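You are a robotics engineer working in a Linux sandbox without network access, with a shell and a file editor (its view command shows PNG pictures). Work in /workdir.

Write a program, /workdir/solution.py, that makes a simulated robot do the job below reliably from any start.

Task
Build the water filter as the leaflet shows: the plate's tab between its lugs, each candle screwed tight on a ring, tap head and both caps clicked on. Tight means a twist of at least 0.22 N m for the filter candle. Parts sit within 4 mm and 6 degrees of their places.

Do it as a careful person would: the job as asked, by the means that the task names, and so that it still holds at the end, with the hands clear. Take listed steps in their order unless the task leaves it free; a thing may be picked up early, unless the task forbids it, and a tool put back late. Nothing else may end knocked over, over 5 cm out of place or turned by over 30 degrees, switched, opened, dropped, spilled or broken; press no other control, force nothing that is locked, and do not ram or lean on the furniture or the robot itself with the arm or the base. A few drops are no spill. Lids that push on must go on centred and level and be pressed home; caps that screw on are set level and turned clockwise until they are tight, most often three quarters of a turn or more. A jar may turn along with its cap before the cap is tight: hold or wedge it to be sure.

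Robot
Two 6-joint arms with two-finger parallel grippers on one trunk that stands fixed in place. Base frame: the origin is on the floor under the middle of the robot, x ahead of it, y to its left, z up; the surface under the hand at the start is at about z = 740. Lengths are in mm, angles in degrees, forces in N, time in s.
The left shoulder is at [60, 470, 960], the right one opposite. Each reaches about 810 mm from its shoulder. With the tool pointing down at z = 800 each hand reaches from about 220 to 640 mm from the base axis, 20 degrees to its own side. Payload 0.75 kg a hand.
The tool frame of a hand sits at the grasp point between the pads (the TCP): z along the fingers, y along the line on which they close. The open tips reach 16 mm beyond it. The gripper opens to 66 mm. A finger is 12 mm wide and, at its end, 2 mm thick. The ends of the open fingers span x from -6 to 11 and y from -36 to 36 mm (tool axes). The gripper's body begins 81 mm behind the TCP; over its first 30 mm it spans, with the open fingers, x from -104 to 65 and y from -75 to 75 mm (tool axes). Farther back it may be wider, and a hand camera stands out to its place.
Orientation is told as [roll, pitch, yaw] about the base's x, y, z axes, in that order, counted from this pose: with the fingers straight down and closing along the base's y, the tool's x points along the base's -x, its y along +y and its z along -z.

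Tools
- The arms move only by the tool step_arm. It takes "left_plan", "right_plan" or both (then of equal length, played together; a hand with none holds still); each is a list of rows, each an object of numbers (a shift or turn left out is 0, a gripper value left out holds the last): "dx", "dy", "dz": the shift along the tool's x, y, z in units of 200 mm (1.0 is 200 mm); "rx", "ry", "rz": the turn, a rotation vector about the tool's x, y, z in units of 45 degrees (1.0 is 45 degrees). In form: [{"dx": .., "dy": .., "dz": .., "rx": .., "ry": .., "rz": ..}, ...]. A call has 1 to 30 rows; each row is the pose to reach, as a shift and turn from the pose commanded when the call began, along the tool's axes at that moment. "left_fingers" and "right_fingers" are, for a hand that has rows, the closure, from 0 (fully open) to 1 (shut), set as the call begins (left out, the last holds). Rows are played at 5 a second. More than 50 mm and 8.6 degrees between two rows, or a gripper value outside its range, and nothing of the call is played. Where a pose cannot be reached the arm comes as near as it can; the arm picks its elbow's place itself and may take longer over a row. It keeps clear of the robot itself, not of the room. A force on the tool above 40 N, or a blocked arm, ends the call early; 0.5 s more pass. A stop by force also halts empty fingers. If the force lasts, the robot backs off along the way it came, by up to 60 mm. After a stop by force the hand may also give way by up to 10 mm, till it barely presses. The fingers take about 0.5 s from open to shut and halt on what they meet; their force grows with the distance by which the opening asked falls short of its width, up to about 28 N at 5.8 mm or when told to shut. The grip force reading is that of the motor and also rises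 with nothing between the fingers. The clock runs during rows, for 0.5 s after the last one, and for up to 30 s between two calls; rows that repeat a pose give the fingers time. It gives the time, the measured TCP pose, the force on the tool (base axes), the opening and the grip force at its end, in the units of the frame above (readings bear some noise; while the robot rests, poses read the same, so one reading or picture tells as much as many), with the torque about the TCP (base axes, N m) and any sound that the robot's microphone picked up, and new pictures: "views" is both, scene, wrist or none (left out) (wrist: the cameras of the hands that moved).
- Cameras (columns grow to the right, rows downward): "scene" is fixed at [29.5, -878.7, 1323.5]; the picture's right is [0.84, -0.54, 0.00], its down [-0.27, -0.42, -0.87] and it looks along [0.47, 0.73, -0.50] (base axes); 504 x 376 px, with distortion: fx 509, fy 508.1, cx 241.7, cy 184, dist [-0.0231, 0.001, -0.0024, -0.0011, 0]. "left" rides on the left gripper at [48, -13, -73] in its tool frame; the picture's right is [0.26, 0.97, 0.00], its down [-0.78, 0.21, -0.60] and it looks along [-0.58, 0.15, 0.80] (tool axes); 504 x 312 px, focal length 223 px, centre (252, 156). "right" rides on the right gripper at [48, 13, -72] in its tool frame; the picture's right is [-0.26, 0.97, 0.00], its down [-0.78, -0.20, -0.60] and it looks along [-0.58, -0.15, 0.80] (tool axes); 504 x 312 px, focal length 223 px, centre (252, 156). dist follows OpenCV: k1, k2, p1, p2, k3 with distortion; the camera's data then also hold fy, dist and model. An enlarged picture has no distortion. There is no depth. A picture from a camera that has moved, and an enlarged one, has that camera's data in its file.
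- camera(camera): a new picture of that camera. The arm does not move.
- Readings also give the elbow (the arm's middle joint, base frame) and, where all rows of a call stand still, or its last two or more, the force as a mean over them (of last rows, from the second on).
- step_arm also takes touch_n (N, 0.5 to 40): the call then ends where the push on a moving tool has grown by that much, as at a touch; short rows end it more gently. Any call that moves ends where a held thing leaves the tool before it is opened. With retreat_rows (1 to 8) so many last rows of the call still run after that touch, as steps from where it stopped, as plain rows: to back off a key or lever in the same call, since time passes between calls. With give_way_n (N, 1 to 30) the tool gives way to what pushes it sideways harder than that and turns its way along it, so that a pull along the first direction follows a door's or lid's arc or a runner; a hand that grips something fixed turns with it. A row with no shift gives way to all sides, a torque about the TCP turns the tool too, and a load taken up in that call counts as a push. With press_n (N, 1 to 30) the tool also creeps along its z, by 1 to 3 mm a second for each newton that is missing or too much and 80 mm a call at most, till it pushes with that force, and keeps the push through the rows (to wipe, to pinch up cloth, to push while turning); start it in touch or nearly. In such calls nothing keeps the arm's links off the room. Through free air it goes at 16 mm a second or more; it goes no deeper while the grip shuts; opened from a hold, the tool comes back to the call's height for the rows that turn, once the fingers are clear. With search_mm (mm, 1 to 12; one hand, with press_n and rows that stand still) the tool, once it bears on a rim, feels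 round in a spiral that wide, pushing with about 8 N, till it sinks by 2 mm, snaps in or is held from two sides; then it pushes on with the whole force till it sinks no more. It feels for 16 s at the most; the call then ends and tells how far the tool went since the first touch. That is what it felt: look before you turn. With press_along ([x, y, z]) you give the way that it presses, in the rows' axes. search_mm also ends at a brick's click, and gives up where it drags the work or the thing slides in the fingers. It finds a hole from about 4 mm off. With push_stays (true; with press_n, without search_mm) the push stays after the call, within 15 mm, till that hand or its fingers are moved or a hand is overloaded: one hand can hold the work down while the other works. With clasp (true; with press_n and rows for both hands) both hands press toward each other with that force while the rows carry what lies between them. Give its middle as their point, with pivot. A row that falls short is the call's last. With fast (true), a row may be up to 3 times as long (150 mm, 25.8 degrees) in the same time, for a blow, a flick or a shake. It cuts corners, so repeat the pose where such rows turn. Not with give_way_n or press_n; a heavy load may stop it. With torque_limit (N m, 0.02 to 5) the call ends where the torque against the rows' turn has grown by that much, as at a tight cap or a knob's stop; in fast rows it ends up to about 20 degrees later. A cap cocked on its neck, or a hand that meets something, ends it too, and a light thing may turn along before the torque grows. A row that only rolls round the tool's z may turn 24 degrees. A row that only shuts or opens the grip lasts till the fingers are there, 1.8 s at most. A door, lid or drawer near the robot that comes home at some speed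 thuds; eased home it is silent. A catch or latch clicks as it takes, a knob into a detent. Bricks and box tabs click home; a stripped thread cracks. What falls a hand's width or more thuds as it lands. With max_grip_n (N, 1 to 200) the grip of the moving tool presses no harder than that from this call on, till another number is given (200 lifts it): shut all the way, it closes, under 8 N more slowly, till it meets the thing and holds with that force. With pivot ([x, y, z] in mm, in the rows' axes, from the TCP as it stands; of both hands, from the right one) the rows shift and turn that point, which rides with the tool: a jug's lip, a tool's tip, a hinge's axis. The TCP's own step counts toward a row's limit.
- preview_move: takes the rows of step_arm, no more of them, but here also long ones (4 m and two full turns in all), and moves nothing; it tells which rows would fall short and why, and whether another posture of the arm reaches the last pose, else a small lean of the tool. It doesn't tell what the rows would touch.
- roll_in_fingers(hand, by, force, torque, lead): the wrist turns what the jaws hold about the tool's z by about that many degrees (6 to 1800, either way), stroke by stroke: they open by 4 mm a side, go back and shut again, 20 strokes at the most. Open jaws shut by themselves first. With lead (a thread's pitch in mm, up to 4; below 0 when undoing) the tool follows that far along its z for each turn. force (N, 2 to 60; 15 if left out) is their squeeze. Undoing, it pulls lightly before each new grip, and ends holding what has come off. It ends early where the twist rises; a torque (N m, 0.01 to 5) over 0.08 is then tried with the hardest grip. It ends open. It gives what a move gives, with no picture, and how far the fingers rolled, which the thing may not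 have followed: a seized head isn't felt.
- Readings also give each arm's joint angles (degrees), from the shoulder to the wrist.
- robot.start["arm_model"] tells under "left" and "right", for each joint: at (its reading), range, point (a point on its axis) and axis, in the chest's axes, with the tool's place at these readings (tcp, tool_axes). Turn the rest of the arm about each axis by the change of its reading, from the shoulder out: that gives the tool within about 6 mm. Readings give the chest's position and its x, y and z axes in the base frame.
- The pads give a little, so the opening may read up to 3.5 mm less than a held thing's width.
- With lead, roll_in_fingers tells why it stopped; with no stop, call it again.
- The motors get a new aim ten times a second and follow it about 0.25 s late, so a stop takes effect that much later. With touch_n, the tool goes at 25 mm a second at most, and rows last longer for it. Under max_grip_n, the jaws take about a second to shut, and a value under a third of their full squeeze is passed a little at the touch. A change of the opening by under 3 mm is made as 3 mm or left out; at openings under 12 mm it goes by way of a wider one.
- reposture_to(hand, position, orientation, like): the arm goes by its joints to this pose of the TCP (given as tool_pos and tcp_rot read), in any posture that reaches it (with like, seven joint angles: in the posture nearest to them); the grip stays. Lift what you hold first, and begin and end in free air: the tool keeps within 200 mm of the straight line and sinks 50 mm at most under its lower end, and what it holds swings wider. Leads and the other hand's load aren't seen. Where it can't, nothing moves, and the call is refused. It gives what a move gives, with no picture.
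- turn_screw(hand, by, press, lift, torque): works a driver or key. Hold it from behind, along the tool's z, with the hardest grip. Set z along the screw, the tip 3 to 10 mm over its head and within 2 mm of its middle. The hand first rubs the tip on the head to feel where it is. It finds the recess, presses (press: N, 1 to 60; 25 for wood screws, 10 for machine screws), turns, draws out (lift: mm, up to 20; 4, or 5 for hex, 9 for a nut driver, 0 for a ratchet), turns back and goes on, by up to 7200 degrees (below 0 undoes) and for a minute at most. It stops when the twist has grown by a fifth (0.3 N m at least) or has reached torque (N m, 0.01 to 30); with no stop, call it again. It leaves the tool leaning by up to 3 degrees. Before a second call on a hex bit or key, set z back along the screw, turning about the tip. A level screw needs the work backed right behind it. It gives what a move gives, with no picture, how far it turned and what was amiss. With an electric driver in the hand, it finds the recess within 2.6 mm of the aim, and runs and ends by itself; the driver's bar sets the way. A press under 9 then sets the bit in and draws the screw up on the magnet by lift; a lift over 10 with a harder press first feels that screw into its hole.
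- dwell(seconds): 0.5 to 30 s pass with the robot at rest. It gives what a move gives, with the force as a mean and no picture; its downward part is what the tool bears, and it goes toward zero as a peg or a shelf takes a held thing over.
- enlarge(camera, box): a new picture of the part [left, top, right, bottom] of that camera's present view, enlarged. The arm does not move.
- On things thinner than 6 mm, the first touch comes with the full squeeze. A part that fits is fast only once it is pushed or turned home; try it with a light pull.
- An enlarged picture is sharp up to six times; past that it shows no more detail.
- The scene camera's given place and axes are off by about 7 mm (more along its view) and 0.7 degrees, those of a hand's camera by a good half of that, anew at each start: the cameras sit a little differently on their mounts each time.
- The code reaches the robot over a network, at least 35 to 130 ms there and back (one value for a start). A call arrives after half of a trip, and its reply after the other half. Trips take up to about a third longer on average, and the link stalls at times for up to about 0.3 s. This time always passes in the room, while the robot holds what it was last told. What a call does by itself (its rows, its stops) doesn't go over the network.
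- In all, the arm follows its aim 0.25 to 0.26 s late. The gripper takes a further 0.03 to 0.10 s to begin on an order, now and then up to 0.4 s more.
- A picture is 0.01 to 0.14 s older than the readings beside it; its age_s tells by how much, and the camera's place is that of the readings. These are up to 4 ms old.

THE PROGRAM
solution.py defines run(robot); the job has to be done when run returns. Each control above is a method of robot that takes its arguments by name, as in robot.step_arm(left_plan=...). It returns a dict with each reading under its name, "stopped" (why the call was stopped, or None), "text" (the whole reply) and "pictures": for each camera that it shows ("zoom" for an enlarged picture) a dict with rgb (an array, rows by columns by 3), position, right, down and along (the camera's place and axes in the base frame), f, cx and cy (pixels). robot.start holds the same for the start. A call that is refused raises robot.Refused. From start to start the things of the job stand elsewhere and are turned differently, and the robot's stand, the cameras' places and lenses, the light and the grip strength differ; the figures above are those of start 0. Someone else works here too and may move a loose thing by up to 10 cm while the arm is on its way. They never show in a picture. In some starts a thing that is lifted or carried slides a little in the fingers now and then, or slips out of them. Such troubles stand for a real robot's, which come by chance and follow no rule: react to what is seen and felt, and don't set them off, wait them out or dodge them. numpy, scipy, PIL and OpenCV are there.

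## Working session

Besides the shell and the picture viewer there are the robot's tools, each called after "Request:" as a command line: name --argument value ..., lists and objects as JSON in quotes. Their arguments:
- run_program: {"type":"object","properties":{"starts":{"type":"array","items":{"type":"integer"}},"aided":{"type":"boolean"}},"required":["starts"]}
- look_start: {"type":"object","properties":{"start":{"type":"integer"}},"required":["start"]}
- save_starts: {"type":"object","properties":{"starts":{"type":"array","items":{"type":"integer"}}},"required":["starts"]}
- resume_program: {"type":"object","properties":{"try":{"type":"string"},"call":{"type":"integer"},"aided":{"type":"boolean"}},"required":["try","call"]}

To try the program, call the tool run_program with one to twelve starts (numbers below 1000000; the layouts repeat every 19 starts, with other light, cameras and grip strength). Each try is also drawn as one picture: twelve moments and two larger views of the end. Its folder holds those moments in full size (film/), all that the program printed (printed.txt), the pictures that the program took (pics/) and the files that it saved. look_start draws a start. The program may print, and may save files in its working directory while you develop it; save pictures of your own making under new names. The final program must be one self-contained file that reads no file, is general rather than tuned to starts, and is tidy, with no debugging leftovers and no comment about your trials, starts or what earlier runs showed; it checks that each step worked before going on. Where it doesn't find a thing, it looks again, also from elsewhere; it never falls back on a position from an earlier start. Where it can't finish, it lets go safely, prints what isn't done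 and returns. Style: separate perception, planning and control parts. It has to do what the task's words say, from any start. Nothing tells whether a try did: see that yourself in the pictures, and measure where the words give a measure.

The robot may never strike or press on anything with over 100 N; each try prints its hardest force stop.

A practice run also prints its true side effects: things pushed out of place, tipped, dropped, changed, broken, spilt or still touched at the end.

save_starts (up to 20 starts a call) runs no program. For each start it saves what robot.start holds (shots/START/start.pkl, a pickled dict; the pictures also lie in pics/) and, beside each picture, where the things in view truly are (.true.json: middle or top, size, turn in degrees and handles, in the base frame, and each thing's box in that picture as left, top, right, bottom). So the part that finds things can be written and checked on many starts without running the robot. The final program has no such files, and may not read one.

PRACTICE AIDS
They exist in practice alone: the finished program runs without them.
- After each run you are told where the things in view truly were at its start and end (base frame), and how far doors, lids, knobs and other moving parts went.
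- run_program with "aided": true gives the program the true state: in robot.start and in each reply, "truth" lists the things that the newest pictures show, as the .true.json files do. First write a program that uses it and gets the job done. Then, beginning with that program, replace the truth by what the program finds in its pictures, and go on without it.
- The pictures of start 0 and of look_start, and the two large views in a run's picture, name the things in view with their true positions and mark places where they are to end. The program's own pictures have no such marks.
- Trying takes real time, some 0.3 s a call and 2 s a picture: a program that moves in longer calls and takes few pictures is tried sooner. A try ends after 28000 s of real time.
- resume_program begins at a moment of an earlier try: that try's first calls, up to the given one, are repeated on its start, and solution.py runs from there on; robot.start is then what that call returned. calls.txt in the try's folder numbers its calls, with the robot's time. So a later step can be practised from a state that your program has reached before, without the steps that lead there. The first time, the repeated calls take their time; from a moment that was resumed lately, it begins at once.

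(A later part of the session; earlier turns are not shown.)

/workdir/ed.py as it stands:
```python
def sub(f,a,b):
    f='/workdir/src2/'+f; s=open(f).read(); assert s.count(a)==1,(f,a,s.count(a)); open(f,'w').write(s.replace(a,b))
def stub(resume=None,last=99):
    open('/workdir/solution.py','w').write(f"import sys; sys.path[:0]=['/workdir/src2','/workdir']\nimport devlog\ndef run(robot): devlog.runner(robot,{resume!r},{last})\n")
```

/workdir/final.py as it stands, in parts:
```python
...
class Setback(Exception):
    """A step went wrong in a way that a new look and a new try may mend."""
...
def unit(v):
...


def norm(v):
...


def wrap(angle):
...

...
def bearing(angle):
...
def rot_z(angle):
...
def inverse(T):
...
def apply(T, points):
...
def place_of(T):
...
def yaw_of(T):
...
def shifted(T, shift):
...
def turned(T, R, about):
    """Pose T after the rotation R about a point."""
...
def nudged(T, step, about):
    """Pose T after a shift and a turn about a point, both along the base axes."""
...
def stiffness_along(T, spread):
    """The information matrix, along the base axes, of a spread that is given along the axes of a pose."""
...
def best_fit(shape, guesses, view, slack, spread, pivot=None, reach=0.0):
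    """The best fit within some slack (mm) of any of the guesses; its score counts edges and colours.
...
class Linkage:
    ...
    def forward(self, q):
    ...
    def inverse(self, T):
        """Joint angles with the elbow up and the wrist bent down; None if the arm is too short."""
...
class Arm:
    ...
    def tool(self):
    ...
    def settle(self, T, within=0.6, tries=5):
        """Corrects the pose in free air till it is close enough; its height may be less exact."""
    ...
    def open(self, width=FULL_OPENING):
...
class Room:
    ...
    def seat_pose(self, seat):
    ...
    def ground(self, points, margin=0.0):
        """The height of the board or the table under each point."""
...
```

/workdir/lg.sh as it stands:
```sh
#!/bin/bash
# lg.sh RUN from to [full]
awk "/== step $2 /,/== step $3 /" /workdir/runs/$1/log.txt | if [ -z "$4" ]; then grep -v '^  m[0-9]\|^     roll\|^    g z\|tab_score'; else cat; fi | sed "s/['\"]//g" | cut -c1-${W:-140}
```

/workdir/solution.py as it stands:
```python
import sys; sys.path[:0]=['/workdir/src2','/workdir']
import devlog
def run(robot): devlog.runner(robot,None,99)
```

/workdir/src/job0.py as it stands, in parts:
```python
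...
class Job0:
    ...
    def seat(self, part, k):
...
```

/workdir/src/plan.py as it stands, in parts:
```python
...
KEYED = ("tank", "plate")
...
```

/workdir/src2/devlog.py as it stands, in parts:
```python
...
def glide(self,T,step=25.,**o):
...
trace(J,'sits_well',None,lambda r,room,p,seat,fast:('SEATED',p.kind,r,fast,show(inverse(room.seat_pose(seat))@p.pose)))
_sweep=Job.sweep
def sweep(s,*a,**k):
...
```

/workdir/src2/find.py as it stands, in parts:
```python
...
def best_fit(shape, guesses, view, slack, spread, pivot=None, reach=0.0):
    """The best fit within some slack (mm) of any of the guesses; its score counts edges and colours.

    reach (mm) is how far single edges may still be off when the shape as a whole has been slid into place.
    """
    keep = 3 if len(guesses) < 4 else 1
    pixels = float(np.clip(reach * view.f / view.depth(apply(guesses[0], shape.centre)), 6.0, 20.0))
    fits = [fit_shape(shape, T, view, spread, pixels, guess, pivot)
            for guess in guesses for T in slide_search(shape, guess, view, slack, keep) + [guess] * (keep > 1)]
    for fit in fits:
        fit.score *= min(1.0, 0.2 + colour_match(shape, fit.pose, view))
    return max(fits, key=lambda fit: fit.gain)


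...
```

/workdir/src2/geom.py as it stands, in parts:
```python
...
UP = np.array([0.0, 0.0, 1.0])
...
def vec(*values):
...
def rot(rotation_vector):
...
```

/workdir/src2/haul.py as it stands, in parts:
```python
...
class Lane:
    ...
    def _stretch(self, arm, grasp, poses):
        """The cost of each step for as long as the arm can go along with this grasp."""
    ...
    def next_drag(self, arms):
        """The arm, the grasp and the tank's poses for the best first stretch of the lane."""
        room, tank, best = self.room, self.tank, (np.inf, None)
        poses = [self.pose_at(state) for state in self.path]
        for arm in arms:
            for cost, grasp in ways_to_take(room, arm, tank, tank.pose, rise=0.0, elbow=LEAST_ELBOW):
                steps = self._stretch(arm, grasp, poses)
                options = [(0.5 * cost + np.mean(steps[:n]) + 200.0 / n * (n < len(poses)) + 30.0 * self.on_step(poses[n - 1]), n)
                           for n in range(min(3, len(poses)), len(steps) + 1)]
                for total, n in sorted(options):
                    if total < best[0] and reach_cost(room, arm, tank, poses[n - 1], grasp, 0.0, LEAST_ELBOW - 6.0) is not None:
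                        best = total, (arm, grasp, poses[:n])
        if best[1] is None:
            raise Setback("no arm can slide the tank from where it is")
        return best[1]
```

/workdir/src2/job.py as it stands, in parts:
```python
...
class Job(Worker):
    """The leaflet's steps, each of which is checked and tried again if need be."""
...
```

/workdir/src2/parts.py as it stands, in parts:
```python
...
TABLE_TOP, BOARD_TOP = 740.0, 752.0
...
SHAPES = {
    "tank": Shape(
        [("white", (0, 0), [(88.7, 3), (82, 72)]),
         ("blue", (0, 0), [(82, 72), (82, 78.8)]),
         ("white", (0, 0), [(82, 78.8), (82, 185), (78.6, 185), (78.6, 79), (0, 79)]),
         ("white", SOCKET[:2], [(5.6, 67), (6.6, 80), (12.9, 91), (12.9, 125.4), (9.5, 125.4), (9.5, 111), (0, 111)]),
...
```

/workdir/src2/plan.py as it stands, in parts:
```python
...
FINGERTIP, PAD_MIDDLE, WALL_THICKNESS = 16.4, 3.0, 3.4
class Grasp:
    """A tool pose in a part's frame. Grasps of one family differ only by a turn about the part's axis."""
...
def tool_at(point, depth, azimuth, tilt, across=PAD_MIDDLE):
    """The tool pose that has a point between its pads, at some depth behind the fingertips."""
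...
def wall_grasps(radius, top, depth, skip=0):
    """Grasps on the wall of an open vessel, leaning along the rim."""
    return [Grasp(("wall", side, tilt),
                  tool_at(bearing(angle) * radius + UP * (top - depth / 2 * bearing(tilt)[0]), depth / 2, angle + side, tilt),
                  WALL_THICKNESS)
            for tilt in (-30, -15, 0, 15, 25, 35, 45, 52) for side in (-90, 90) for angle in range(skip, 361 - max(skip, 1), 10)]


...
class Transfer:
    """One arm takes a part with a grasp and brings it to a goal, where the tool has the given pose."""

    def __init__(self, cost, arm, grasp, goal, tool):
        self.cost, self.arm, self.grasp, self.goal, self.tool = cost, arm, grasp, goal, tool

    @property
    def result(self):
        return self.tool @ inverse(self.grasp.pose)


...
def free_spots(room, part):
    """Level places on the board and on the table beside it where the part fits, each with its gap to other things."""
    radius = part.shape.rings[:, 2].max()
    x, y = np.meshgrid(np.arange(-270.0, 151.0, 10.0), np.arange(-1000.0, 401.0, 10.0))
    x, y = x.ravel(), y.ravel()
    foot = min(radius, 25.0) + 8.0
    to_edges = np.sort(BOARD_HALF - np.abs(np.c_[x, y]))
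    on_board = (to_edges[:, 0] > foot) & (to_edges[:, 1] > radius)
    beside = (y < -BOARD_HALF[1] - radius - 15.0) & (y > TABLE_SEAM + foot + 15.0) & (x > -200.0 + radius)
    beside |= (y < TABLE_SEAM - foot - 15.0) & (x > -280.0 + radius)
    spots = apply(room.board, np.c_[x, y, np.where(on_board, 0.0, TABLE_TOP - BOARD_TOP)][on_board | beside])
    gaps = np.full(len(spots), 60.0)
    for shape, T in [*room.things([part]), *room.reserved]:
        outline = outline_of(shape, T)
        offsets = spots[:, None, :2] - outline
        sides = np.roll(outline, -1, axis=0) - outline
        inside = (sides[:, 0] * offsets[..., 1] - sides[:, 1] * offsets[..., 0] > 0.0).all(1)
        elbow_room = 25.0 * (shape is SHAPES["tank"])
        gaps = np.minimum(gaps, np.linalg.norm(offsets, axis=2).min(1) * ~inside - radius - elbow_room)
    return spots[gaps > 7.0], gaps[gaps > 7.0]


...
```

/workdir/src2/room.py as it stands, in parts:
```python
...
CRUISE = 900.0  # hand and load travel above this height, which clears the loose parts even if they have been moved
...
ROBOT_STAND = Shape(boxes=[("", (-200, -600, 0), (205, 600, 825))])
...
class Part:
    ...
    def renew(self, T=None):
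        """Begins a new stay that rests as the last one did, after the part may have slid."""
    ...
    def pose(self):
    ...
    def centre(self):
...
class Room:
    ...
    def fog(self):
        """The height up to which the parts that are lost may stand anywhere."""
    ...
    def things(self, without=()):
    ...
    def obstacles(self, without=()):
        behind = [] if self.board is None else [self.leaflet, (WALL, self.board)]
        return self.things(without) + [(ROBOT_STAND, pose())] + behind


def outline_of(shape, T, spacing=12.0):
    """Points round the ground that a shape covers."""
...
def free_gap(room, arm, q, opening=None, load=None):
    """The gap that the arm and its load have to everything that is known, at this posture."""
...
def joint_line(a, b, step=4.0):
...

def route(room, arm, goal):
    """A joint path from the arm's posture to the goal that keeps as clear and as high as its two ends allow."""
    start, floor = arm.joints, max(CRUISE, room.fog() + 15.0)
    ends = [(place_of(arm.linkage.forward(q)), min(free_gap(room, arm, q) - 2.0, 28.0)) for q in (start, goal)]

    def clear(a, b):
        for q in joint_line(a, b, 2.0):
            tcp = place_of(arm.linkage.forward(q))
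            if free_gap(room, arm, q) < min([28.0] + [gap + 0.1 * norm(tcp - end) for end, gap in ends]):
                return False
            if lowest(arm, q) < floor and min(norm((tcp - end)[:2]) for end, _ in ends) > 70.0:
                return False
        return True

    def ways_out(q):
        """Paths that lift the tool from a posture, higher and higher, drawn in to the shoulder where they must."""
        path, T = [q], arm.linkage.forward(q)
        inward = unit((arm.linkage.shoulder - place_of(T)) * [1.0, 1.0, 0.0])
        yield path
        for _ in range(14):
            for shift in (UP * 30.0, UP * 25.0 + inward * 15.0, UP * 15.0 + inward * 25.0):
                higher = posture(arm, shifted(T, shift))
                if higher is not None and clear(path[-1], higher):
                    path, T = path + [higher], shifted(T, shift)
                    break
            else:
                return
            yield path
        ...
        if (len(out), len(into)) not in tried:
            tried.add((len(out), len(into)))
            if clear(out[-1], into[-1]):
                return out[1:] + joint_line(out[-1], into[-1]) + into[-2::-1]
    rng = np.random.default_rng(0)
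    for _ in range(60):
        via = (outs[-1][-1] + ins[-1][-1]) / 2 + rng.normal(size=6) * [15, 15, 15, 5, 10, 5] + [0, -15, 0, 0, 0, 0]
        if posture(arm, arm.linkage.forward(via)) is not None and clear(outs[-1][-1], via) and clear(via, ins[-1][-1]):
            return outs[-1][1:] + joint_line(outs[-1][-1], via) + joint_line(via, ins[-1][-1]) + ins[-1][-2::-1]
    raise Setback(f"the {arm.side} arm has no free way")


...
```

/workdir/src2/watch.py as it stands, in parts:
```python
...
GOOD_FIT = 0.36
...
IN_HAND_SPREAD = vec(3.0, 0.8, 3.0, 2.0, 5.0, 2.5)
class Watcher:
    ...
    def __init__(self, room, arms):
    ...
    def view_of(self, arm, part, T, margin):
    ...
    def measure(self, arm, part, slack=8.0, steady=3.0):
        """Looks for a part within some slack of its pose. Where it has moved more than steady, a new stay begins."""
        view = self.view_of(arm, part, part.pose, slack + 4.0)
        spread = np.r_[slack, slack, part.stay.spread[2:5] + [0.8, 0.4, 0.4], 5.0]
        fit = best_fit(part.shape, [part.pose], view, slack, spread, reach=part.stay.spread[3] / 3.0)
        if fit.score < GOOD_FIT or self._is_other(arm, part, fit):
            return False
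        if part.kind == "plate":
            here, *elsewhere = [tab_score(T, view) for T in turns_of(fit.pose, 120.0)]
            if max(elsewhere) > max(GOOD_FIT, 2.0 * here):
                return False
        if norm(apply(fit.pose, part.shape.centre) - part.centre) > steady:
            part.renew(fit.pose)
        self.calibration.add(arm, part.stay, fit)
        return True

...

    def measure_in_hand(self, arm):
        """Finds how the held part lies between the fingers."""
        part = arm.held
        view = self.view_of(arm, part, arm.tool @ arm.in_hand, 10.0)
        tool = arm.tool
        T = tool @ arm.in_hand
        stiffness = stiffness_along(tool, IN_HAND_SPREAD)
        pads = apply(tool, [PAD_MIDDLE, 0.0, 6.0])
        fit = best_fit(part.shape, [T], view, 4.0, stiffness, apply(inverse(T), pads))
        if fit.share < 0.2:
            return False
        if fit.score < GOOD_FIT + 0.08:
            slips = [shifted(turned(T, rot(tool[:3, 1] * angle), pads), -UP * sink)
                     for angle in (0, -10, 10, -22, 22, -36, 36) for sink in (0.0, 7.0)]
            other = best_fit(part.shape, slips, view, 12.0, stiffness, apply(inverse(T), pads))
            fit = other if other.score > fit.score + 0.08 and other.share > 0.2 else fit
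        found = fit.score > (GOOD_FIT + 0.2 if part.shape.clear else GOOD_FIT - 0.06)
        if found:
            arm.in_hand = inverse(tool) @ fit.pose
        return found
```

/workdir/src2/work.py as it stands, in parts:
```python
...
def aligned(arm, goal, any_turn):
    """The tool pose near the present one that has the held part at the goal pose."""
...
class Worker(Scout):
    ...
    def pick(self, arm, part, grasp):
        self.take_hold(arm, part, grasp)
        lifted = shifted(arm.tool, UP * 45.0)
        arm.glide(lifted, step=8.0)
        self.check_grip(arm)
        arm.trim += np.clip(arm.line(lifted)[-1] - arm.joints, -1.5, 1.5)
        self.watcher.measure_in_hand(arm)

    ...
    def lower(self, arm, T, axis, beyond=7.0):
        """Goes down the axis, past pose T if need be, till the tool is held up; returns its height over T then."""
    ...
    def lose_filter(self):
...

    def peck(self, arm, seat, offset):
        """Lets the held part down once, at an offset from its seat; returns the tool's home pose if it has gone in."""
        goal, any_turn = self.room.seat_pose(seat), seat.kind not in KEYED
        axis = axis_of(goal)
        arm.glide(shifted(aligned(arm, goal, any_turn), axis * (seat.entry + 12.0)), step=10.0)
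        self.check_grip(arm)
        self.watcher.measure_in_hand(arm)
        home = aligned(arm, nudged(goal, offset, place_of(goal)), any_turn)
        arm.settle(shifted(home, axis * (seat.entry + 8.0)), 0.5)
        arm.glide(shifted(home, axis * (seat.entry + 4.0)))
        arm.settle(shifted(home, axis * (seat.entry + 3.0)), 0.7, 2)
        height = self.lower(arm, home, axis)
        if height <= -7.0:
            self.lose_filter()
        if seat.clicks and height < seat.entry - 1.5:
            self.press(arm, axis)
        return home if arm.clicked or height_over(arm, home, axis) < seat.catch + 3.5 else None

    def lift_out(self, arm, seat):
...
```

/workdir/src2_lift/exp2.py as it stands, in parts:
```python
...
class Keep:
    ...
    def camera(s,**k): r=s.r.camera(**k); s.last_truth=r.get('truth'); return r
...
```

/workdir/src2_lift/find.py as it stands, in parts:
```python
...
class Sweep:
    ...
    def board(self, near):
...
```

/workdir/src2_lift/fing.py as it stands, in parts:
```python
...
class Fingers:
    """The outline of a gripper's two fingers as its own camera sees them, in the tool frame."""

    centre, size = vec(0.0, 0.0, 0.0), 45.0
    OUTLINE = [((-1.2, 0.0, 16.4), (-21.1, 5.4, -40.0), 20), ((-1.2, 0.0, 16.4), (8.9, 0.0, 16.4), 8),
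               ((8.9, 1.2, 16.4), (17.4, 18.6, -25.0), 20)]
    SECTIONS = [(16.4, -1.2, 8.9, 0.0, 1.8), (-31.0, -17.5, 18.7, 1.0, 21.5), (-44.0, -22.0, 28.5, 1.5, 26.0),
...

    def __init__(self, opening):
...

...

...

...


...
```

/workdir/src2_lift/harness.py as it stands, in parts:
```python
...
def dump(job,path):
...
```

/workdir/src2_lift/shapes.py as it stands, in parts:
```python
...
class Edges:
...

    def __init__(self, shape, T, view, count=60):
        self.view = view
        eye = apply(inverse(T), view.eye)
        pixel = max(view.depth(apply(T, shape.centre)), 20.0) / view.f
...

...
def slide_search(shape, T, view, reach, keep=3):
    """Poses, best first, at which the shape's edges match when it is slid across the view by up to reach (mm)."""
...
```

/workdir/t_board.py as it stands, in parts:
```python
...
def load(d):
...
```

View /workdir/runs/041_start21/film.png

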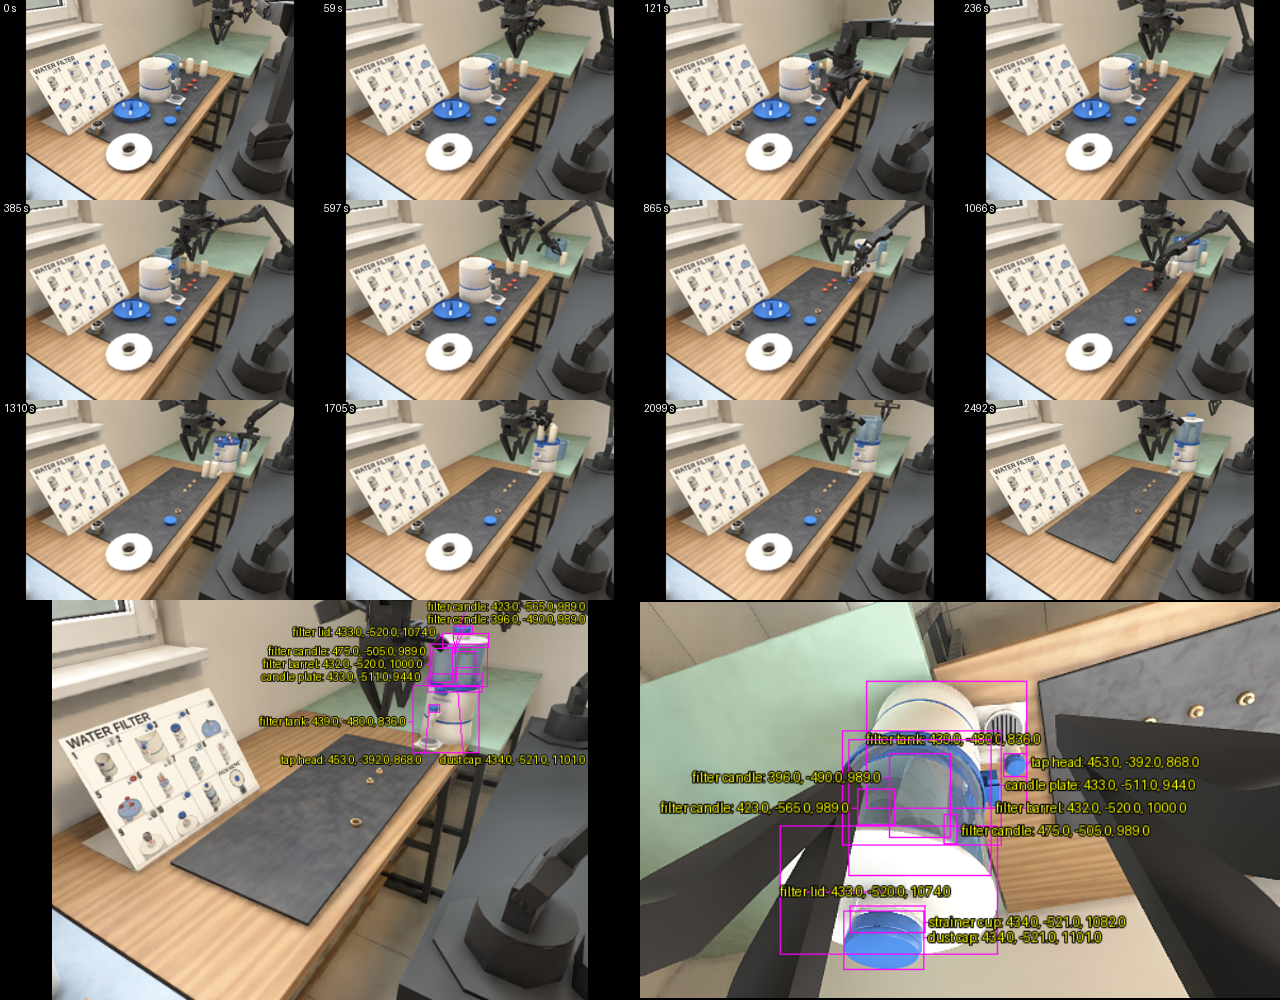

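```bash
cd /workdir; python3 - <<'EOF'
from ed import *
sub('watch.py','''        fit = best_fit(part.shape, [part.pose], view, slack, spread, reach=part.stay.spread[3] / 3.0)
        if fit.score''','''        turns = np.arange(-24.0, 25.0, 6.0) if part.kind in KEYED and slack > 15.0 else [0.0]
        guesses = [part.pose @ pose(R=rot_z(turn)) for turn in sorted(turns, key=abs)]
        fit = best_fit(part.shape, guesses, view, slack, spread, reach=part.stay.spread[3] / 3.0)
        if fit.score''')
sub('watch.py','''        if norm(apply(fit.pose, part.shape.centre) - part.centre) > steady:
            part.renew(fit.pose)''','''        turn = abs(wrap(yaw_of(fit.pose) - yaw_of(part.pose))) if part.kind in KEYED else 0.0
        if norm(apply(fit.pose, part.shape.centre) - part.centre) > steady or turn > 2.5:
            part.renew(fit.pose)''')
sub('plan.py','''    """Grasps on the wall of an open vessel, leaning along the rim."""
    return [Grasp(("wall", side, tilt),
                  tool_at(bearing(angle) * radius + UP * (top - depth / 2 * bearing(tilt)[0]), depth / 2, angle + side, tilt),
                  WALL_THICKNESS)
            for tilt in (-30, -15, 0, 15, 25, 35, 45, 52) for side in (-90, 90) for angle in range(skip, 361 - max(skip, 1), 10)]
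''','''    """Grasps on the wall of an open vessel that lean along the rim; the pads lie along the chord that they cover."""
    grasps = []
    for tilt, side in itertools.product((-30, -15, 0, 15, 25, 35, 45, 52), (-1, 1)):
        height, chord = top - depth / 2 * bearing(tilt)[0], side * (90.0 - 7.0 * (tilt / 52.0) ** 3)
        grasps += [Grasp(("wall", side, tilt), tool_at(bearing(angle) * radius + UP * height, depth / 2, angle + chord, tilt),
                         WALL_THICKNESS) for angle in range(skip, 361 - max(skip, 1), 10)]
    return grasps
''')
sub('plan.py','''    for shape, T in [*room.things([part]), *room.reserved]:
        outline = outline_of(shape, T)''','''    strays = room.strays()
    for k, (shape, T) in enumerate([*strays, *room.things([part]), *room.reserved]):
        outline = outline_of(shape, T)''')
sub('plan.py','''        elbow_room = 25.0 * (shape is SHAPES["tank"])''','''        elbow_room = 25.0 * (shape is SHAPES["tank"]) + 100.0 * (k < len(strays))''')
sub('room.py','''    @property
    def leaflet(self):''','''    def strays(self):
        """The lost parts at the places where they were last known to be."""
        return [(part.shape, part.pose) for part in self.parts if part.lost and part.centre[:2].any()]

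    @property
    def leaflet(self):''')
sub('room.py','''        return self.things(without) + [(ROBOT_STAND, pose())] + behind''','''        tall_strays = [(shape, T) for shape, T in self.strays() if shape.size > 80.0]
        return self.things(without) + tall_strays + [(ROBOT_STAND, pose())] + behind''')
sub('room.py','''def route(room, arm, goal):
    """A joint path from the arm's posture to the goal that keeps as clear and as high as its two ends allow."""
    start, floor = arm.joints, max(CRUISE, room.fog() + 15.0)
    ends = [(place_of(arm.linkage.forward(q)), min(free_gap(room, arm, q) - 2.0, 28.0)) for q in (start, goal)]

    def clear(a, b):
        for q in joint_line(a, b, 2.0):
            tcp = place_of(arm.linkage.forward(q))
            if free_gap(room, arm, q) < min([28.0] + [gap + 0.1 * norm(tcp - end) for end, gap in ends]):
                return False
''','''def route(room, arm, goal):
    """A joint path from the arm's posture to the goal, with a wide margin to all things if there is one."""
    for margin, give in ((28.0, 2.0), (14.0, 5.0)):
        path = route_with_margin(room, arm, goal, margin, give)
        if path is not None:
            return path
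    raise Setback(f"the {arm.side} arm has no free way")


def route_with_margin(room, arm, goal, margin, give):
    """A path that keeps high and has this margin, or about its ends as much as they have less some give; or None."""
    start, floor = arm.joints, max(CRUISE, room.fog() + 15.0)
    ends = [(place_of(arm.linkage.forward(q)), free_gap(room, arm, q) - give) for q in (start, goal)]

    def clear(a, b):
        for q in joint_line(a, b, 2.0):
            tcp = place_of(arm.linkage.forward(q))
            if free_gap(room, arm, q) < min([margin] + [gap + 0.15 * norm((tcp - end)[:2]) for end, gap in ends]):
                return False
''')
sub('room.py','''            return outs[-1][1:] + joint_line(outs[-1][-1], via) + joint_line(via, ins[-1][-1]) + ins[-1][-2::-1]
    raise Setback(f"the {arm.side} arm has no free way")''','''            return outs[-1][1:] + joint_line(outs[-1][-1], via) + joint_line(via, ins[-1][-1]) + ins[-1][-2::-1]
    return None''')
sub('work.py','''        lifted = shifted(arm.tool, UP * 45.0)
''','''        on_filter = part.centre[2] > TABLE_TOP + 190.0
        lifted = shifted(arm.tool, UP * (130.0 if on_filter and part.kind == "barrel" else 45.0))
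''')
sub('work.py','''        home = aligned(arm, nudged(goal, offset, place_of(goal)), any_turn)
        arm.settle(shifted(home, axis * (seat.entry + 8.0)), 0.5)
        arm.glide(shifted(home, axis * (seat.entry + 4.0)))
        arm.settle(shifted(home, axis * (seat.entry + 3.0)), 0.7, 2)
        height = self.lower(arm, home, axis)
        if height <= -7.0:
            self.lose_filter()
''','''        home = aligned(arm, nudged(goal, offset, place_of(goal)), any_turn)
        if arm.grasp.on_wall:
            self.hook_in(arm, seat, home)
        else:
            arm.settle(shifted(home, axis * (seat.entry + 8.0)), 0.5)
            arm.glide(shifted(home, axis * (seat.entry + 4.0)))
            arm.settle(shifted(home, axis * (seat.entry + 3.0)), 0.7, 2)
        height = self.lower(arm, home, axis)
        if height <= -7.0:
            self.lose_filter()
''')
sub('work.py','''    def peck(self, arm, seat, offset):''','''    def hook_in(self, arm, seat, home):
        """Dips the far side of a part that is held by its wall into the seat, and slides it on till the near side follows."""
        foot = place_of(home @ arm.in_hand)
        near = unit((place_of(home) - foot) * [1.0, 1.0, 0.0])
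        dipped = turned(home, rot(np.cross(near, UP) * 2.5), foot + near * 82.0)
        short = shifted(dipped, near * 3.5)
        arm.settle(shifted(short, UP * (seat.entry + 14.0)), 0.6)
        arm.glide(shifted(short, UP * (seat.entry + 3.0)), step=4.0)
        arm.settle(shifted(short, UP * (seat.entry + 2.0)), 1.0, 2)
        arm.glide(shifted(dipped, UP * (seat.entry + 1.0) - near * 1.5), step=2.0)
        arm.glide(shifted(home, UP * 3.0 - near * 1.0), step=2.0)

    def peck(self, arm, seat, offset):''')
sub('haul.py','''                steps = self._stretch(arm, grasp, poses)''','''                steps = self._stretch(arm, grasp, poses[:14 if grasp.tilt > 40.0 else 40])''')
EOF
grep -n "heave\b" -n src2/devlog.py | head -3; python3 -c "
import json;d=json.load(open('shots/0/pics/000_scene.true.json')) if False else None
import glob; f=glob.glob('shots/0/pics/*true.json')[0]; print(open(f).read()[:700])"
```

```text
45:_heave=Job.heave
46:def heave(s,arm,poses):
47:    _heave(s,arm,poses); want=poses[-1]@inverse(arm.grasp.pose); tr=''
{"time_s": 0.0, "things": [{"name": "filter tank", "centre": [483.0, -94.0, 848.0], "size": [176.0, 253.0, 193.0], "yaw": -88.0, "tilt": 0, "foot_top_z": [752.0, 945.0], "box": [154, 108, 274, 237]}, {"name": "candle plate", "centre": [514.0, 113.0, 780.0], "size": [172.0, 190.0, 57.0], "yaw": -88.0, "tilt": 0, "foot_top_z": [752.0, 809.0], "box": [147, 142, 192, 181]}, {"name": "sealing ring", "centre": [401.0, -212.0, 762.0], "size": [34.0, 34.0, 5.0], "yaw": -88.0, "tilt": 0, "foot_top_z": [760.0, 765.0], "box": [203, 239, 221, 252]}, {"name": "sealing ring", "centre": [403.0, -282.0, 762.0], "size": [34.0, 34.0, 5.0], "yaw": -88.0, "tilt": 0, "foot_top_z": [760.0, 765.0], "box": [224, 25
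```

```bash
cd /workdir; cat src2/harness.py src2/dev.py; python3 - <<'EOF'
s=open('src2/devlog.py').read()
s=s.replace("_sweep=Job.sweep",'''_hook=Job.hook_in
def hook(s,arm,seat,home):
    def tr(tag):
        T=arm.robot.camera(camera=arm.side).get('truth',[]); b=[t for t in T if t['name']=='filter barrel']; c=[t['centre'] for t in T if t['name']=='filter candle']
        if b and len(c)==3:
            near=unit((place_of(arm.tool)-place_of(arm.tool@arm.in_hand))*[1,1,0]); d=np.array(b[0]['centre'])-np.mean(c,0)
            e=apply(arm.tool@arm.in_hand,SHAPES['barrel'].centre)-place_of(s.room.seat_pose(seat))
            print('    hook',tag,'true near %.1f side %.1f z %.1f tilt'%(d@near,d@np.cross(UP,near),d[2]-11),b[0]['tilt'],'believed %.1f %.1f %.1f'%(e@near,e@np.cross(UP,near),e[2]-68),arm.force)
    tr('before'); _hook(s,arm,seat,home); tr('after')
Job.hook_in=hook
_free=Job.free_hands
def free(s):
    harness.dump(s,'fail_%d.pkl'%s.right.robot.n); _free(s)
Job.free_hands=free
_sweep=Job.sweep''')
open('src2/devlog.py','w').write(s)
EOF
ls runs/041_start21/ck13* runs/041_start29/ck13* runs/041_start26/ck13*; python3 -c "
from ed import *; stub(('041',13),14)"
```

```text
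"""Development only: counts calls, keeps checkpoints, resumes."""
import pickle, os, io
class Counting:
    def __init__(s,robot,n=0): s._r=robot; s.start=robot.start; s.Refused=robot.Refused; s.n=n
    def __getattr__(s,k):
        f=getattr(s._r,k)
        def g(*a,**kw):
            s.n+=1; r=f(*a,**kw)
            if k not in ('camera','enlarge'):
                with open('replies.txt','a') as o: o.write(f"#{s.n} {k} { {a:(len(b) if a.endswith('plan') else b) for a,b in kw.items()} }\n"+r['text']+'\n')
            return r
        return g
def dump(job,path):
    import parts, shapes
    names={id(v):k for k,v in parts.SHAPES.items()}
    class P(pickle.Pickler):
        def persistent_id(s,o): return 'robot' if isinstance(o,Counting) else names.get(id(o))
    with open(path,'wb') as f: P(f).dump(job)
def load(path,robot):
    import parts
    class U(pickle.Unpickler):
        def persistent_load(s,k): return robot if k=='robot' else parts.SHAPES[k]
    return U(open(path,'rb')).load()

def spy(Arm):
    old=Arm.play
    def play(self,commands,**o):
        before=self.joints.copy(); known=self.aim_known
        r=old(self,commands,**o)
        with open('moves.pkl','ab') as f: pickle.dump(dict(n=self.robot.n,side=self.side,before=before,cmd=commands[-1],prev=commands[-2] if len(commands)>1 else None,q=self.joints,F=self.force,M=self.moment,held=self.held and self.held.kind,stopped=r,known=known),f)
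        return r
    Arm.play=play
import sys; sys.path[:0]=['/workdir','/workdir/src2']
import pickle, time, json
from parts import *
from mont import mont
np.set_printoptions(precision=1,suppress=True,linewidth=200)
NAMES={'filter tank':'tank','candle plate':'plate','sealing ring':'ring','filter barrel':'barrel','filter lid':'lid','strainer cup':'strainer','filter candle':'candle','dust cap':'dust cap','tap head':'tap head','vent cap':'vent cap','black work board':'board'}
HEIGHT={'tank':193,'plate':57,'ring':5,'barrel':135,'lid':29,'strainer':42,'candle':103,'dust cap':16,'tap head':28,'vent cap':18,'board':28}
def true_pose(t):
    n=NAMES[t['name']]; R=rot_z(t['yaw']-90); c=np.array(t['centre'])
    if n=='board': return pose([c[0],c[1],752],rot_z(t['yaw']+90))
    off={'tank':38.5,'plate':9}.get(n,0)
    p=c-R[:,0]*off; p[2]=t['foot_top_z'][0]
    return pose(p,R)
def draw(view,items,scale=1):
    im=cv2.resize(view.rgb[...,::-1].copy(),None,fx=scale,fy=scale,interpolation=cv2.INTER_CUBIC if scale>=1 else cv2.INTER_AREA)
    h=cv2.resize(view.hidden,None,fx=scale,fy=scale,interpolation=cv2.INTER_NEAREST)
    cv2.drawContours(im,cv2.findContours(h,cv2.RETR_LIST,cv2.CHAIN_APPROX_NONE)[0],-1,(255,0,255),1)
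    for shape,T in items:
        e=Edges(shape,T,view)
        if len(e.points)<3: continue
        px,n,off,st=e.responses(T,3); w=(st*np.exp(-.5*(off/.9)**2)).max(1)
        for p,ww in zip(px*scale,w):
            cv2.circle(im,(int((p[0]-.5)*16),int((p[1]-.5)*16)),14,(0,255,0) if ww>.4 else (0,0,255),-1,cv2.LINE_AA,4)
    return im
def show(T): return f"[{T[0,3]:.1f} {T[1,3]:.1f} {T[2,3]:.1f} lean {angle_between(T[:3,2],UP):.1f} yaw {yaw_of(T):.1f}]"
runs/041_start21/ck13_1008.pkl
runs/041_start26/ck13_960.pkl
runs/041_start29/ck13_1022.pkl
```

Request:
resume_program --try "041_start21" --call 1008 --aided true

```text
start 21: the program ran to its end; ended at 1826 s after 37 calls; force stops 0; side effects: none; picture: runs/042_start21/film.png
truly, at the start (base frame, mm): filter tank middle [585.0, 96.0, 848.0], turned -89.0 degrees; candle plate middle [620.0, 302.0, 780.0], turned -89.0 degrees; sealing ring middle [502.0, -21.0, 762.0], turned -89.0 degrees; sealing ring middle [503.0, -91.0, 762.0], turned -89.0 degrees; sealing ring middle [505.0, -161.0, 762.0], turned -89.0 degrees; filter barrel middle [678.0, -117.0, 819.0], turned 40.0 degrees; filter lid middle [475.0, 521.0, 765.0], turned 71.0 degrees; strainer cup middle [658.0, 491.0, 773.0], turned -22.0 degrees; filter candle middle [699.0, -288.0, 776.0], turned -162.0 degrees; filter candle middle [588.0, -274.0, 803.0], turned -89.0 degrees; filter candle middle [493.0, -276.0, 803.0], turned -89.0 degrees; dust cap middle [434.0, 277.0, 760.0], turned -89.0 degrees; tap head middle [442.0, 188.0, 766.0], turned -89.0 degrees; vent cap middle [459.0, -68.0, 761.0], turned 30.0 degrees
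truly, at the end (base frame, mm): filter tank middle [439.0, -480.0, 837.0], turned 171.0 degrees; candle plate middle [434.0, -511.0, 944.0], turned 170.0 degrees; sealing ring middle [476.0, -504.0, 935.0], turned 120.0 degrees; sealing ring middle [425.0, -566.0, 935.0], turned -116.0 degrees; sealing ring middle [397.0, -491.0, 935.0], turned -127.0 degrees; filter barrel middle [432.0, -521.0, 1000.0], turned -2.0 degrees; filter lid middle [475.0, 522.0, 765.0], turned 71.0 degrees; strainer cup middle [658.0, 491.0, 773.0], turned -22.0 degrees; filter candle middle [397.0, -491.0, 989.0], turned -3.0 degrees; filter candle middle [425.0, -566.0, 989.0], turned 58.0 degrees; filter candle middle [476.0, -504.0, 989.0], turned -143.0 degrees; dust cap middle [434.0, 277.0, 760.0], turned -89.0 degrees; tap head middle [453.0, -392.0, 868.0], turned -129.0 degrees; vent cap middle [433.0, -520.0, 971.0], turned 6.0 degrees
```

Request:
resume_program --try "041_start29" --call 1022 --aided true

```text
start 29: the program ran to its end; ended at 2167 s after 236 calls; force stops 3, the hardest at 60 N; side effects: none; picture: runs/043_start29/film.png
truly, at the start (base frame, mm): filter tank middle [594.0, 90.0, 848.0], turned -90.0 degrees; candle plate middle [633.0, 295.0, 780.0], turned -90.0 degrees; sealing ring middle [508.0, -25.0, 762.0], turned -90.0 degrees; sealing ring middle [508.0, -95.0, 762.0], turned -90.0 degrees; sealing ring middle [509.0, -165.0, 762.0], turned -90.0 degrees; filter barrel middle [656.0, -135.0, 819.0], turned 158.0 degrees; filter lid middle [465.0, 507.0, 766.0], turned 163.0 degrees; strainer cup middle [685.0, 507.0, 773.0], turned 39.0 degrees; filter candle middle [684.0, -280.0, 803.0], turned -90.0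 degrees; filter candle middle [596.0, -296.0, 776.0], turned 76.0 degrees; filter candle middle [494.0, -280.0, 803.0], turned -90.0 degrees; dust cap middle [447.0, 274.0, 760.0], turned -90.0 degrees; tap head middle [452.0, 184.0, 766.0], turned -90.0 degrees; vent cap middle [438.0, -61.0, 761.0], turned -90.0 degrees; black work board middle [563.0, 90.0, 754.0], turned -90.0 degrees
truly, at the end (base frame, mm): filter tank middle [462.0, -490.0, 837.0], turned 157.0 degrees; candle plate middle [453.0, -518.0, 944.0], turned 157.0 degrees; filter barrel middle [450.0, -526.0, 1000.0], turned 32.0 degrees; filter lid middle [465.0, 507.0, 766.0], turned 163.0 degrees; strainer cup middle [685.0, 507.0, 773.0], turned 39.0 degrees; filter candle middle [431.0, -568.0, 989.0], turned 120.0 degrees; filter candle middle [421.0, -489.0, 989.0], turned 45.0 degrees; filter candle middle [495.0, -520.0, 989.0], turned -135.0 degrees; dust cap middle [447.0, 274.0, 760.0], turned -90.0 degrees; tap head middle [498.0, -407.0, 868.0], turned 119.0 degrees; vent cap middle [449.0, -526.0, 971.0], turned -141.0 degrees
While fitting the barrel: the filter has moved.
```

```bash
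cd /workdir; for r in $(ls runs | tail -2); do ./lg.sh $r 13 14 1 | grep -v "tab_sc" | tail -n +8 | head -50; done
```

```text
  m4 barrel 0.58/0.38 d [ 0.4 -0.2  0.6 -0.1 -0.   0. ] 0.1s
 < take_hold (open, 1.0) 1s
  m5 hand barrel 0.52/0.30 d [-5.2 -0.9 -2.6 -1.2  1.2  1.4] 0.0s
  m6 hand barrel 0.66/0.30 d [-4.8  1.4 -1.3 -0.5  1.5  1.3] 0.1s
  m7 hand barrel 0.64/0.26 d [-0.5  0.2 -0.5  0.3  0.2 -0.1] 0.2s
  m8 plate 0.58/0.22 d [-2.2  1.5  0.1  0.  -0.   0. ] 0.1s
    g z 1193.1 miss [-0.9  0.2 -0.2  0.1 -0.1 -0.1] F [12.8 -3.5  9.2] 
  m9 hand barrel 0.41/0.04 d [-0.2  0.7 -0.1  0.5  0.1 -0.1] 0.1s
    hook before true near 0.2 side 2.3 z 21.0 tilt 1 believed -0.1 1.0 20.8 [12.4 -1.8  3.8]
    hook after true near 0.8 side 0.5 z 3.0 tilt 0 believed -1.4 0.0 3.1 [13.  -0.7  3.2]
    g z 1057.2 miss [ 1.1  0.   3.  -0.1 -0.8 -0.1] F [ 3.8 -1.2 15.7] 
 < lower 0.8 0s
  m10 barrel 0.75/0.32 d [-2.1 -1.   0.7 -0.1  0.3  0.2] 0.2s
  m11 barrel 0.70/0.35 d [-0.1  0.1 -0.3  0.1 -0.1  0.1] 0.2s
 < sits_well (SEATED, barrel, True, False, [-1.2 -0.9 0.6 lean 0.2 yaw -119.6]) 0s
== step 14 fitting the lid call 1045 t 8.0
  m4 barrel 0.63/0.40 d [ 0.  -0.4 -0.2 -0.2 -0.  -0.1] 0.1s
 < take_hold (open, 0.8) 1s
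  m5 hand barrel 0.51/0.21 d [-2.  -5.5 -4.1 -2.3  1.1 -0.4] 0.2s
  m6 hand barrel 0.51/0.21 d [-0.8 -4.2 -1.9 -1.7  0.6 -0.4] 0.1s
  m7 hand barrel 0.69/0.20 d [ 5.2 -1.8 -1.9 -0.6 -2.7  0.1] 0.1s
  m8 hand barrel 0.54/0.20 d [-0.3 -6.  -1.6 -1.7  0.8 -1.2] 0.1s
  m9 hand barrel 0.48/0.20 d [ 0.6 -4.6 -2.1 -2.  -0.1 -0.3] 0.1s
  m10 hand barrel 0.48/0.20 d [-0.5 -5.3 -1.6 -1.9  0.6 -0.7] 0.1s
  m11 hand barrel 0.58/0.16 d [-3.2 -5.6 -3.6 -1.8  1.6 -0.8] 0.1s
  m12 hand barrel 0.61/0.10 d [  4.5 -17.6   3.9  -5.   -1.9  -2.9] 0.1s
    hook before true near 1.9 side 5.8 z 18.0 tilt 1 believed -0.7 -1.5 21.1 [14.9 -2.7  3.5]
    hook after true near 2.9 side 5.1 z 9.0 tilt 1 believed -0.3 -1.4 11.0 [ 8.9 -1.2 12.6]
    g z 1067.1 miss [-0.1  1.   4.8 -0.1 -0.2  0.3] F [ 3.1  1.  21.5] 
    g z 1067.0 miss [-0.   1.   7.3 -0.2 -0.6  0.3] F [ 2.   1.3 24.7] 
 < lower 9.7 0s
  m13 hand barrel 0.52/0.20 d [ 0.3 -6.9 -1.3 -2.5  0.3 -0.8] 0.1s
  m14 hand barrel 0.70/0.20 d [ 7.1 -1.5 -1.6 -0.5 -3.2 -0.1] 0.1s
  m15 hand barrel 0.44/0.20 d [-0.1 -5.4 -2.  -3.  -0.1  0.3] 0.1s
  m16 hand barrel 0.48/0.20 d [ 1.6 -5.4 -2.4 -2.7 -0.8  0.1] 0.1s
  m17 hand barrel 0.42/0.20 d [ 0.1 -5.8 -2.  -3.  -0.2  0.3] 0.1s
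  m18 hand barrel 0.44/0.21 d [ 4.3 -7.3 -7.3 -1.6 -0.7 -1.9] 0.4s
  m19 hand barrel 0.57/0.17 d [-2.6 -5.8 -4.1 -3.1  1.4  0.2] 0.1s
  m20 hand barrel 0.51/0.12 d [  5.5 -16.6   4.8  -4.5  -2.4  -2.7] 0.1s
    hook before true near 3.8 side 5.0 z 17.0 tilt 2 believed -0.8 -1.6 20.3 [14.3 -2.5  4.2]
    g z 1069.0 miss [-1.   0.2  0.9  0.  -0.   0.3] F [-5.4  1.5 11. ] 
    hook after true near 2.7 side 4.4 z 9.0 tilt 2 believed -0.6 -1.3 11.2 [ 7.7 -1.7 12.3]
    g z 1067.2 miss [-0.3  0.6  4.8 -0.  -0.7  0.1] F [ 3.5  0.  22.8] 
 < lower 9.9 0s
  m21 hand barrel 0.50/0.20 d [ 0.8 -6.8 -2.1 -3.5 -0.4  0.1] 0.1s
  m22 hand barrel 0.70/0.20 d [ 8.7 -1.  -1.6 -0.3 -3.8 -0.3] 0.1s
  m23 hand barrel 0.45/0.21 d [ 0.6 -6.1 -2.3 -3.  -0.3  0.1] 0.1s
  m24 hand barrel 0.50/0.20 d [ 2.5 -6.2 -2.2 -3.1 -1.2  0. ] 0.1s
  m25 hand barrel 0.45/0.21 d [ 0.5 -6.  -2.4 -2.8 -0.3 -0. ] 0.1s
  m26 hand barrel 0.58/0.16 d [-2.6 -8.1 -4.1 -3.8  1.4 -0. ] 0.1s
  m27 hand barrel 0.44/0.05 d [-0.8 -2.8 -0.8  0.6  0.6 -1.7] 0.1s
    hook before true near 1.8 side 6.5 z 18.0 tilt 2 believed -2.3 0.4 20.6 [14.4 -3.3  4.2]
    hook after true near 2.4 side 5.2 z 9.0 tilt 2 believed -0.7 -0.7 12.0 [ 6.4  0.4 11.8]
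    g z 1067.6 miss [-1.3  0.9  4.8 -0.1 -0.3  0.2] F [-1.8  1.9 22.6] 
 < lower 10.3 0s
  m28 hand barrel 0.49/0.20 d [ 1.  -6.6 -1.8 -3.3 -0.4  0. ] 0.1s
  m29 hand barrel 0.64/0.20 d [ 9.7 -0.9 -1.2 -0.3 -4.1 -0.5] 0.1s
  m30 hand barrel 0.46/0.20 d [ 1.2 -7.  -2.2 -3.3 -0.5 -0.1] 0.1s
  m31 hand barrel 0.52/0.20 d [ 3.3 -7.  -2.2 -3.2 -1.4 -0.2] 0.1s
  m32 hand barrel 0.46/0.20 d [ 1.2 -7.5 -1.9 -3.3 -0.5 -0.2] 0.0s
  m33 hand barrel 0.58/0.15 d [-2.6 -8.9 -3.9 -4.1  1.4 -0.1] 0.1s
  m34 hand barrel 0.55/0.06 d [-1.2 -3.5 -1.5 -1.7  0.5  0. ] 0.1s
    hook before true near 1.7 side 5.2 z 18.0 tilt 2 believed -2.7 -0.1 20.9 [14.4 -3.3  4.9]
    hook after true near 3.0 side 3.8 z 9.0 tilt 2 believed 0.4 -0.7 12.5 [ 9.5 -2.6 13.7]
    g z 1067.7 miss [ 0.4 -0.   5.   0.  -0.9 -0. ] F [ 4.2 -1.8 20.9] 
    g z 1067.6 miss [ 0.7 -0.   7.4  0.  -1.   0. ] F [ 1.8 -0.4 24.9] 
```

```bash
cd /workdir; cat solution.py; ./lg.sh 043_start29 13 14 | head -8; python3 mont.py 2 1.4 runs/043_start29/m006*.jpg runs/043_start29/m007*.jpg runs/043_start29/m008*.jpg runs/042_start21/m006*.jpg
```

```text
import sys; sys.path[:0]=['/workdir/src2','/workdir']
import devlog
def run(robot): devlog.runner(robot,('041', 13),14)
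== step 13 fitting the barrel call 1022 t 1.0
 > review (barrel, [518.1 -765.5 740.0 lean 0.0 yaw -105.0])
 < next_transfer (right, 2.8, (wall, 1, 0), True) 1s
 > take_hold (right, barrel, (wall, 1, 0), [518.8 -765.1 740.0 lean 0.1 yaw -105.4], call, 1025)
 < take_hold (open, 0.8) 1s
    hook before true near 1.9 side 5.8 z 18.0 tilt 1 believed -0.7 -1.5 21.1 [14.9 -2.7  3.5]
    hook after true near 2.9 side 5.1 z 9.0 tilt 1 believed -0.3 -1.4 11.0 [ 8.9 -1.2 12.6]
 < lower 9.7 0s
```

View /tmp/a.png

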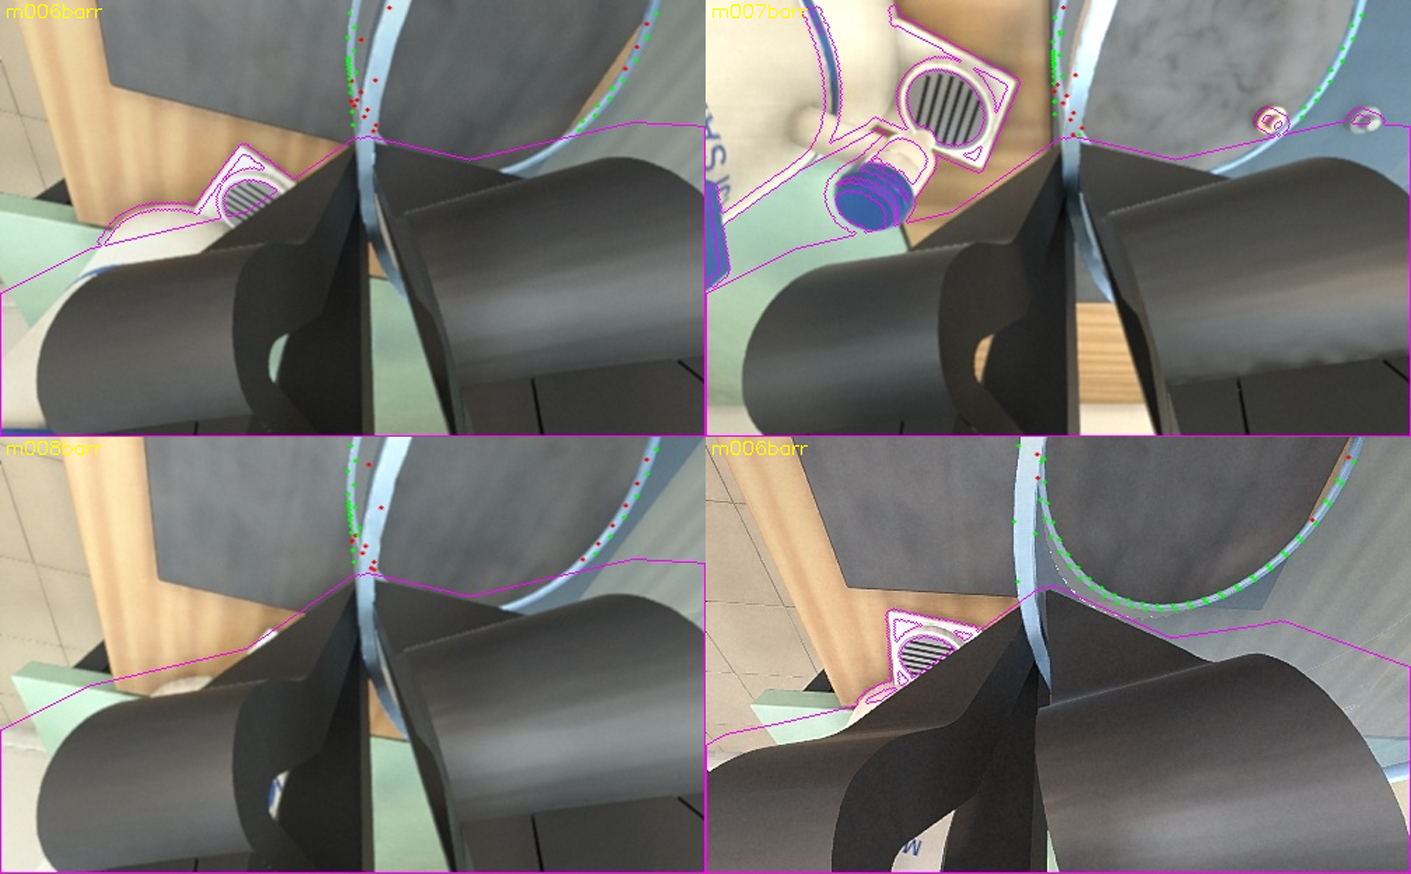

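```bash
cd /workdir; python3 - <<'EOF'
from ed import *
s=open('src2/watch.py').read()
i=s.index("    def measure_in_hand(self, arm):")
s=s[:i]+'''    def measure_in_hand(self, arm):
        """Finds how the held part lies between the fingers; a clear one shows well enough only over the dark board."""
        part, T = arm.held, arm.tool @ arm.in_hand
        if part.shape.clear and self.room.ground(place_of(T), -50.0) < BOARD_TOP:
            return False
        view = self.view_of(arm, part, T, 10.0)
        tool = arm.tool
        T, pads = tool @ arm.in_hand, apply(tool, [PAD_MIDDLE, 0.0, 6.0])
        stiffness, pivot = stiffness_along(tool, IN_HAND_SPREAD), apply(inverse(T), pads)
        swings = [turned(T, rot_z(angle), pads) for angle in ((0, -2, 2, -4, 4, -6, 6) if arm.grasp.on_wall else (0,))]
        fit = best_fit(part.shape, swings, view, 4.0, stiffness, pivot)
        if fit.share < 0.14 or fit.share < 0.2 and not arm.grasp.on_wall:
            return False
        if fit.score < GOOD_FIT + 0.08:
            slips = [shifted(turned(T, rot(tool[:3, 1] * angle), pads), -UP * sink)
                     for angle in (0, -10, 10, -22, 22, -36, 36) for sink in (0.0, 7.0)]
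            other = best_fit(part.shape, slips, view, 12.0, stiffness, pivot)
            fit = other if other.score > fit.score + 0.08 and other.share > 0.14 else fit
        found = fit.score > (GOOD_FIT + 0.2 if part.shape.clear else GOOD_FIT - 0.06)
        if found:
            arm.in_hand = inverse(tool) @ fit.pose
        return found
'''
open('src2/watch.py','w').write(s)
sub('shapes.py','''    def __init__(self, shape, T, view, count=60):
        self.view = view
''','''    def __init__(self, shape, T, view, count=None):
        self.view, count = view, count or (150 if shape.clear else 60)
''')
sub('fing.py','centre, size = vec(0.0, 0.0, 0.0), 45.0','centre, size, clear = vec(0.0, 0.0, 0.0), 45.0, False')
sub('find.py','''for T in slide_search(shape, guess, view, slack, keep) + [guess] * (keep > 1)]''','''for T in slide_search(shape, guess, view, slack, keep) + [guess] * (keep > 1 or slack < 5.0)]''')
EOF
```

```text
(no output)
```

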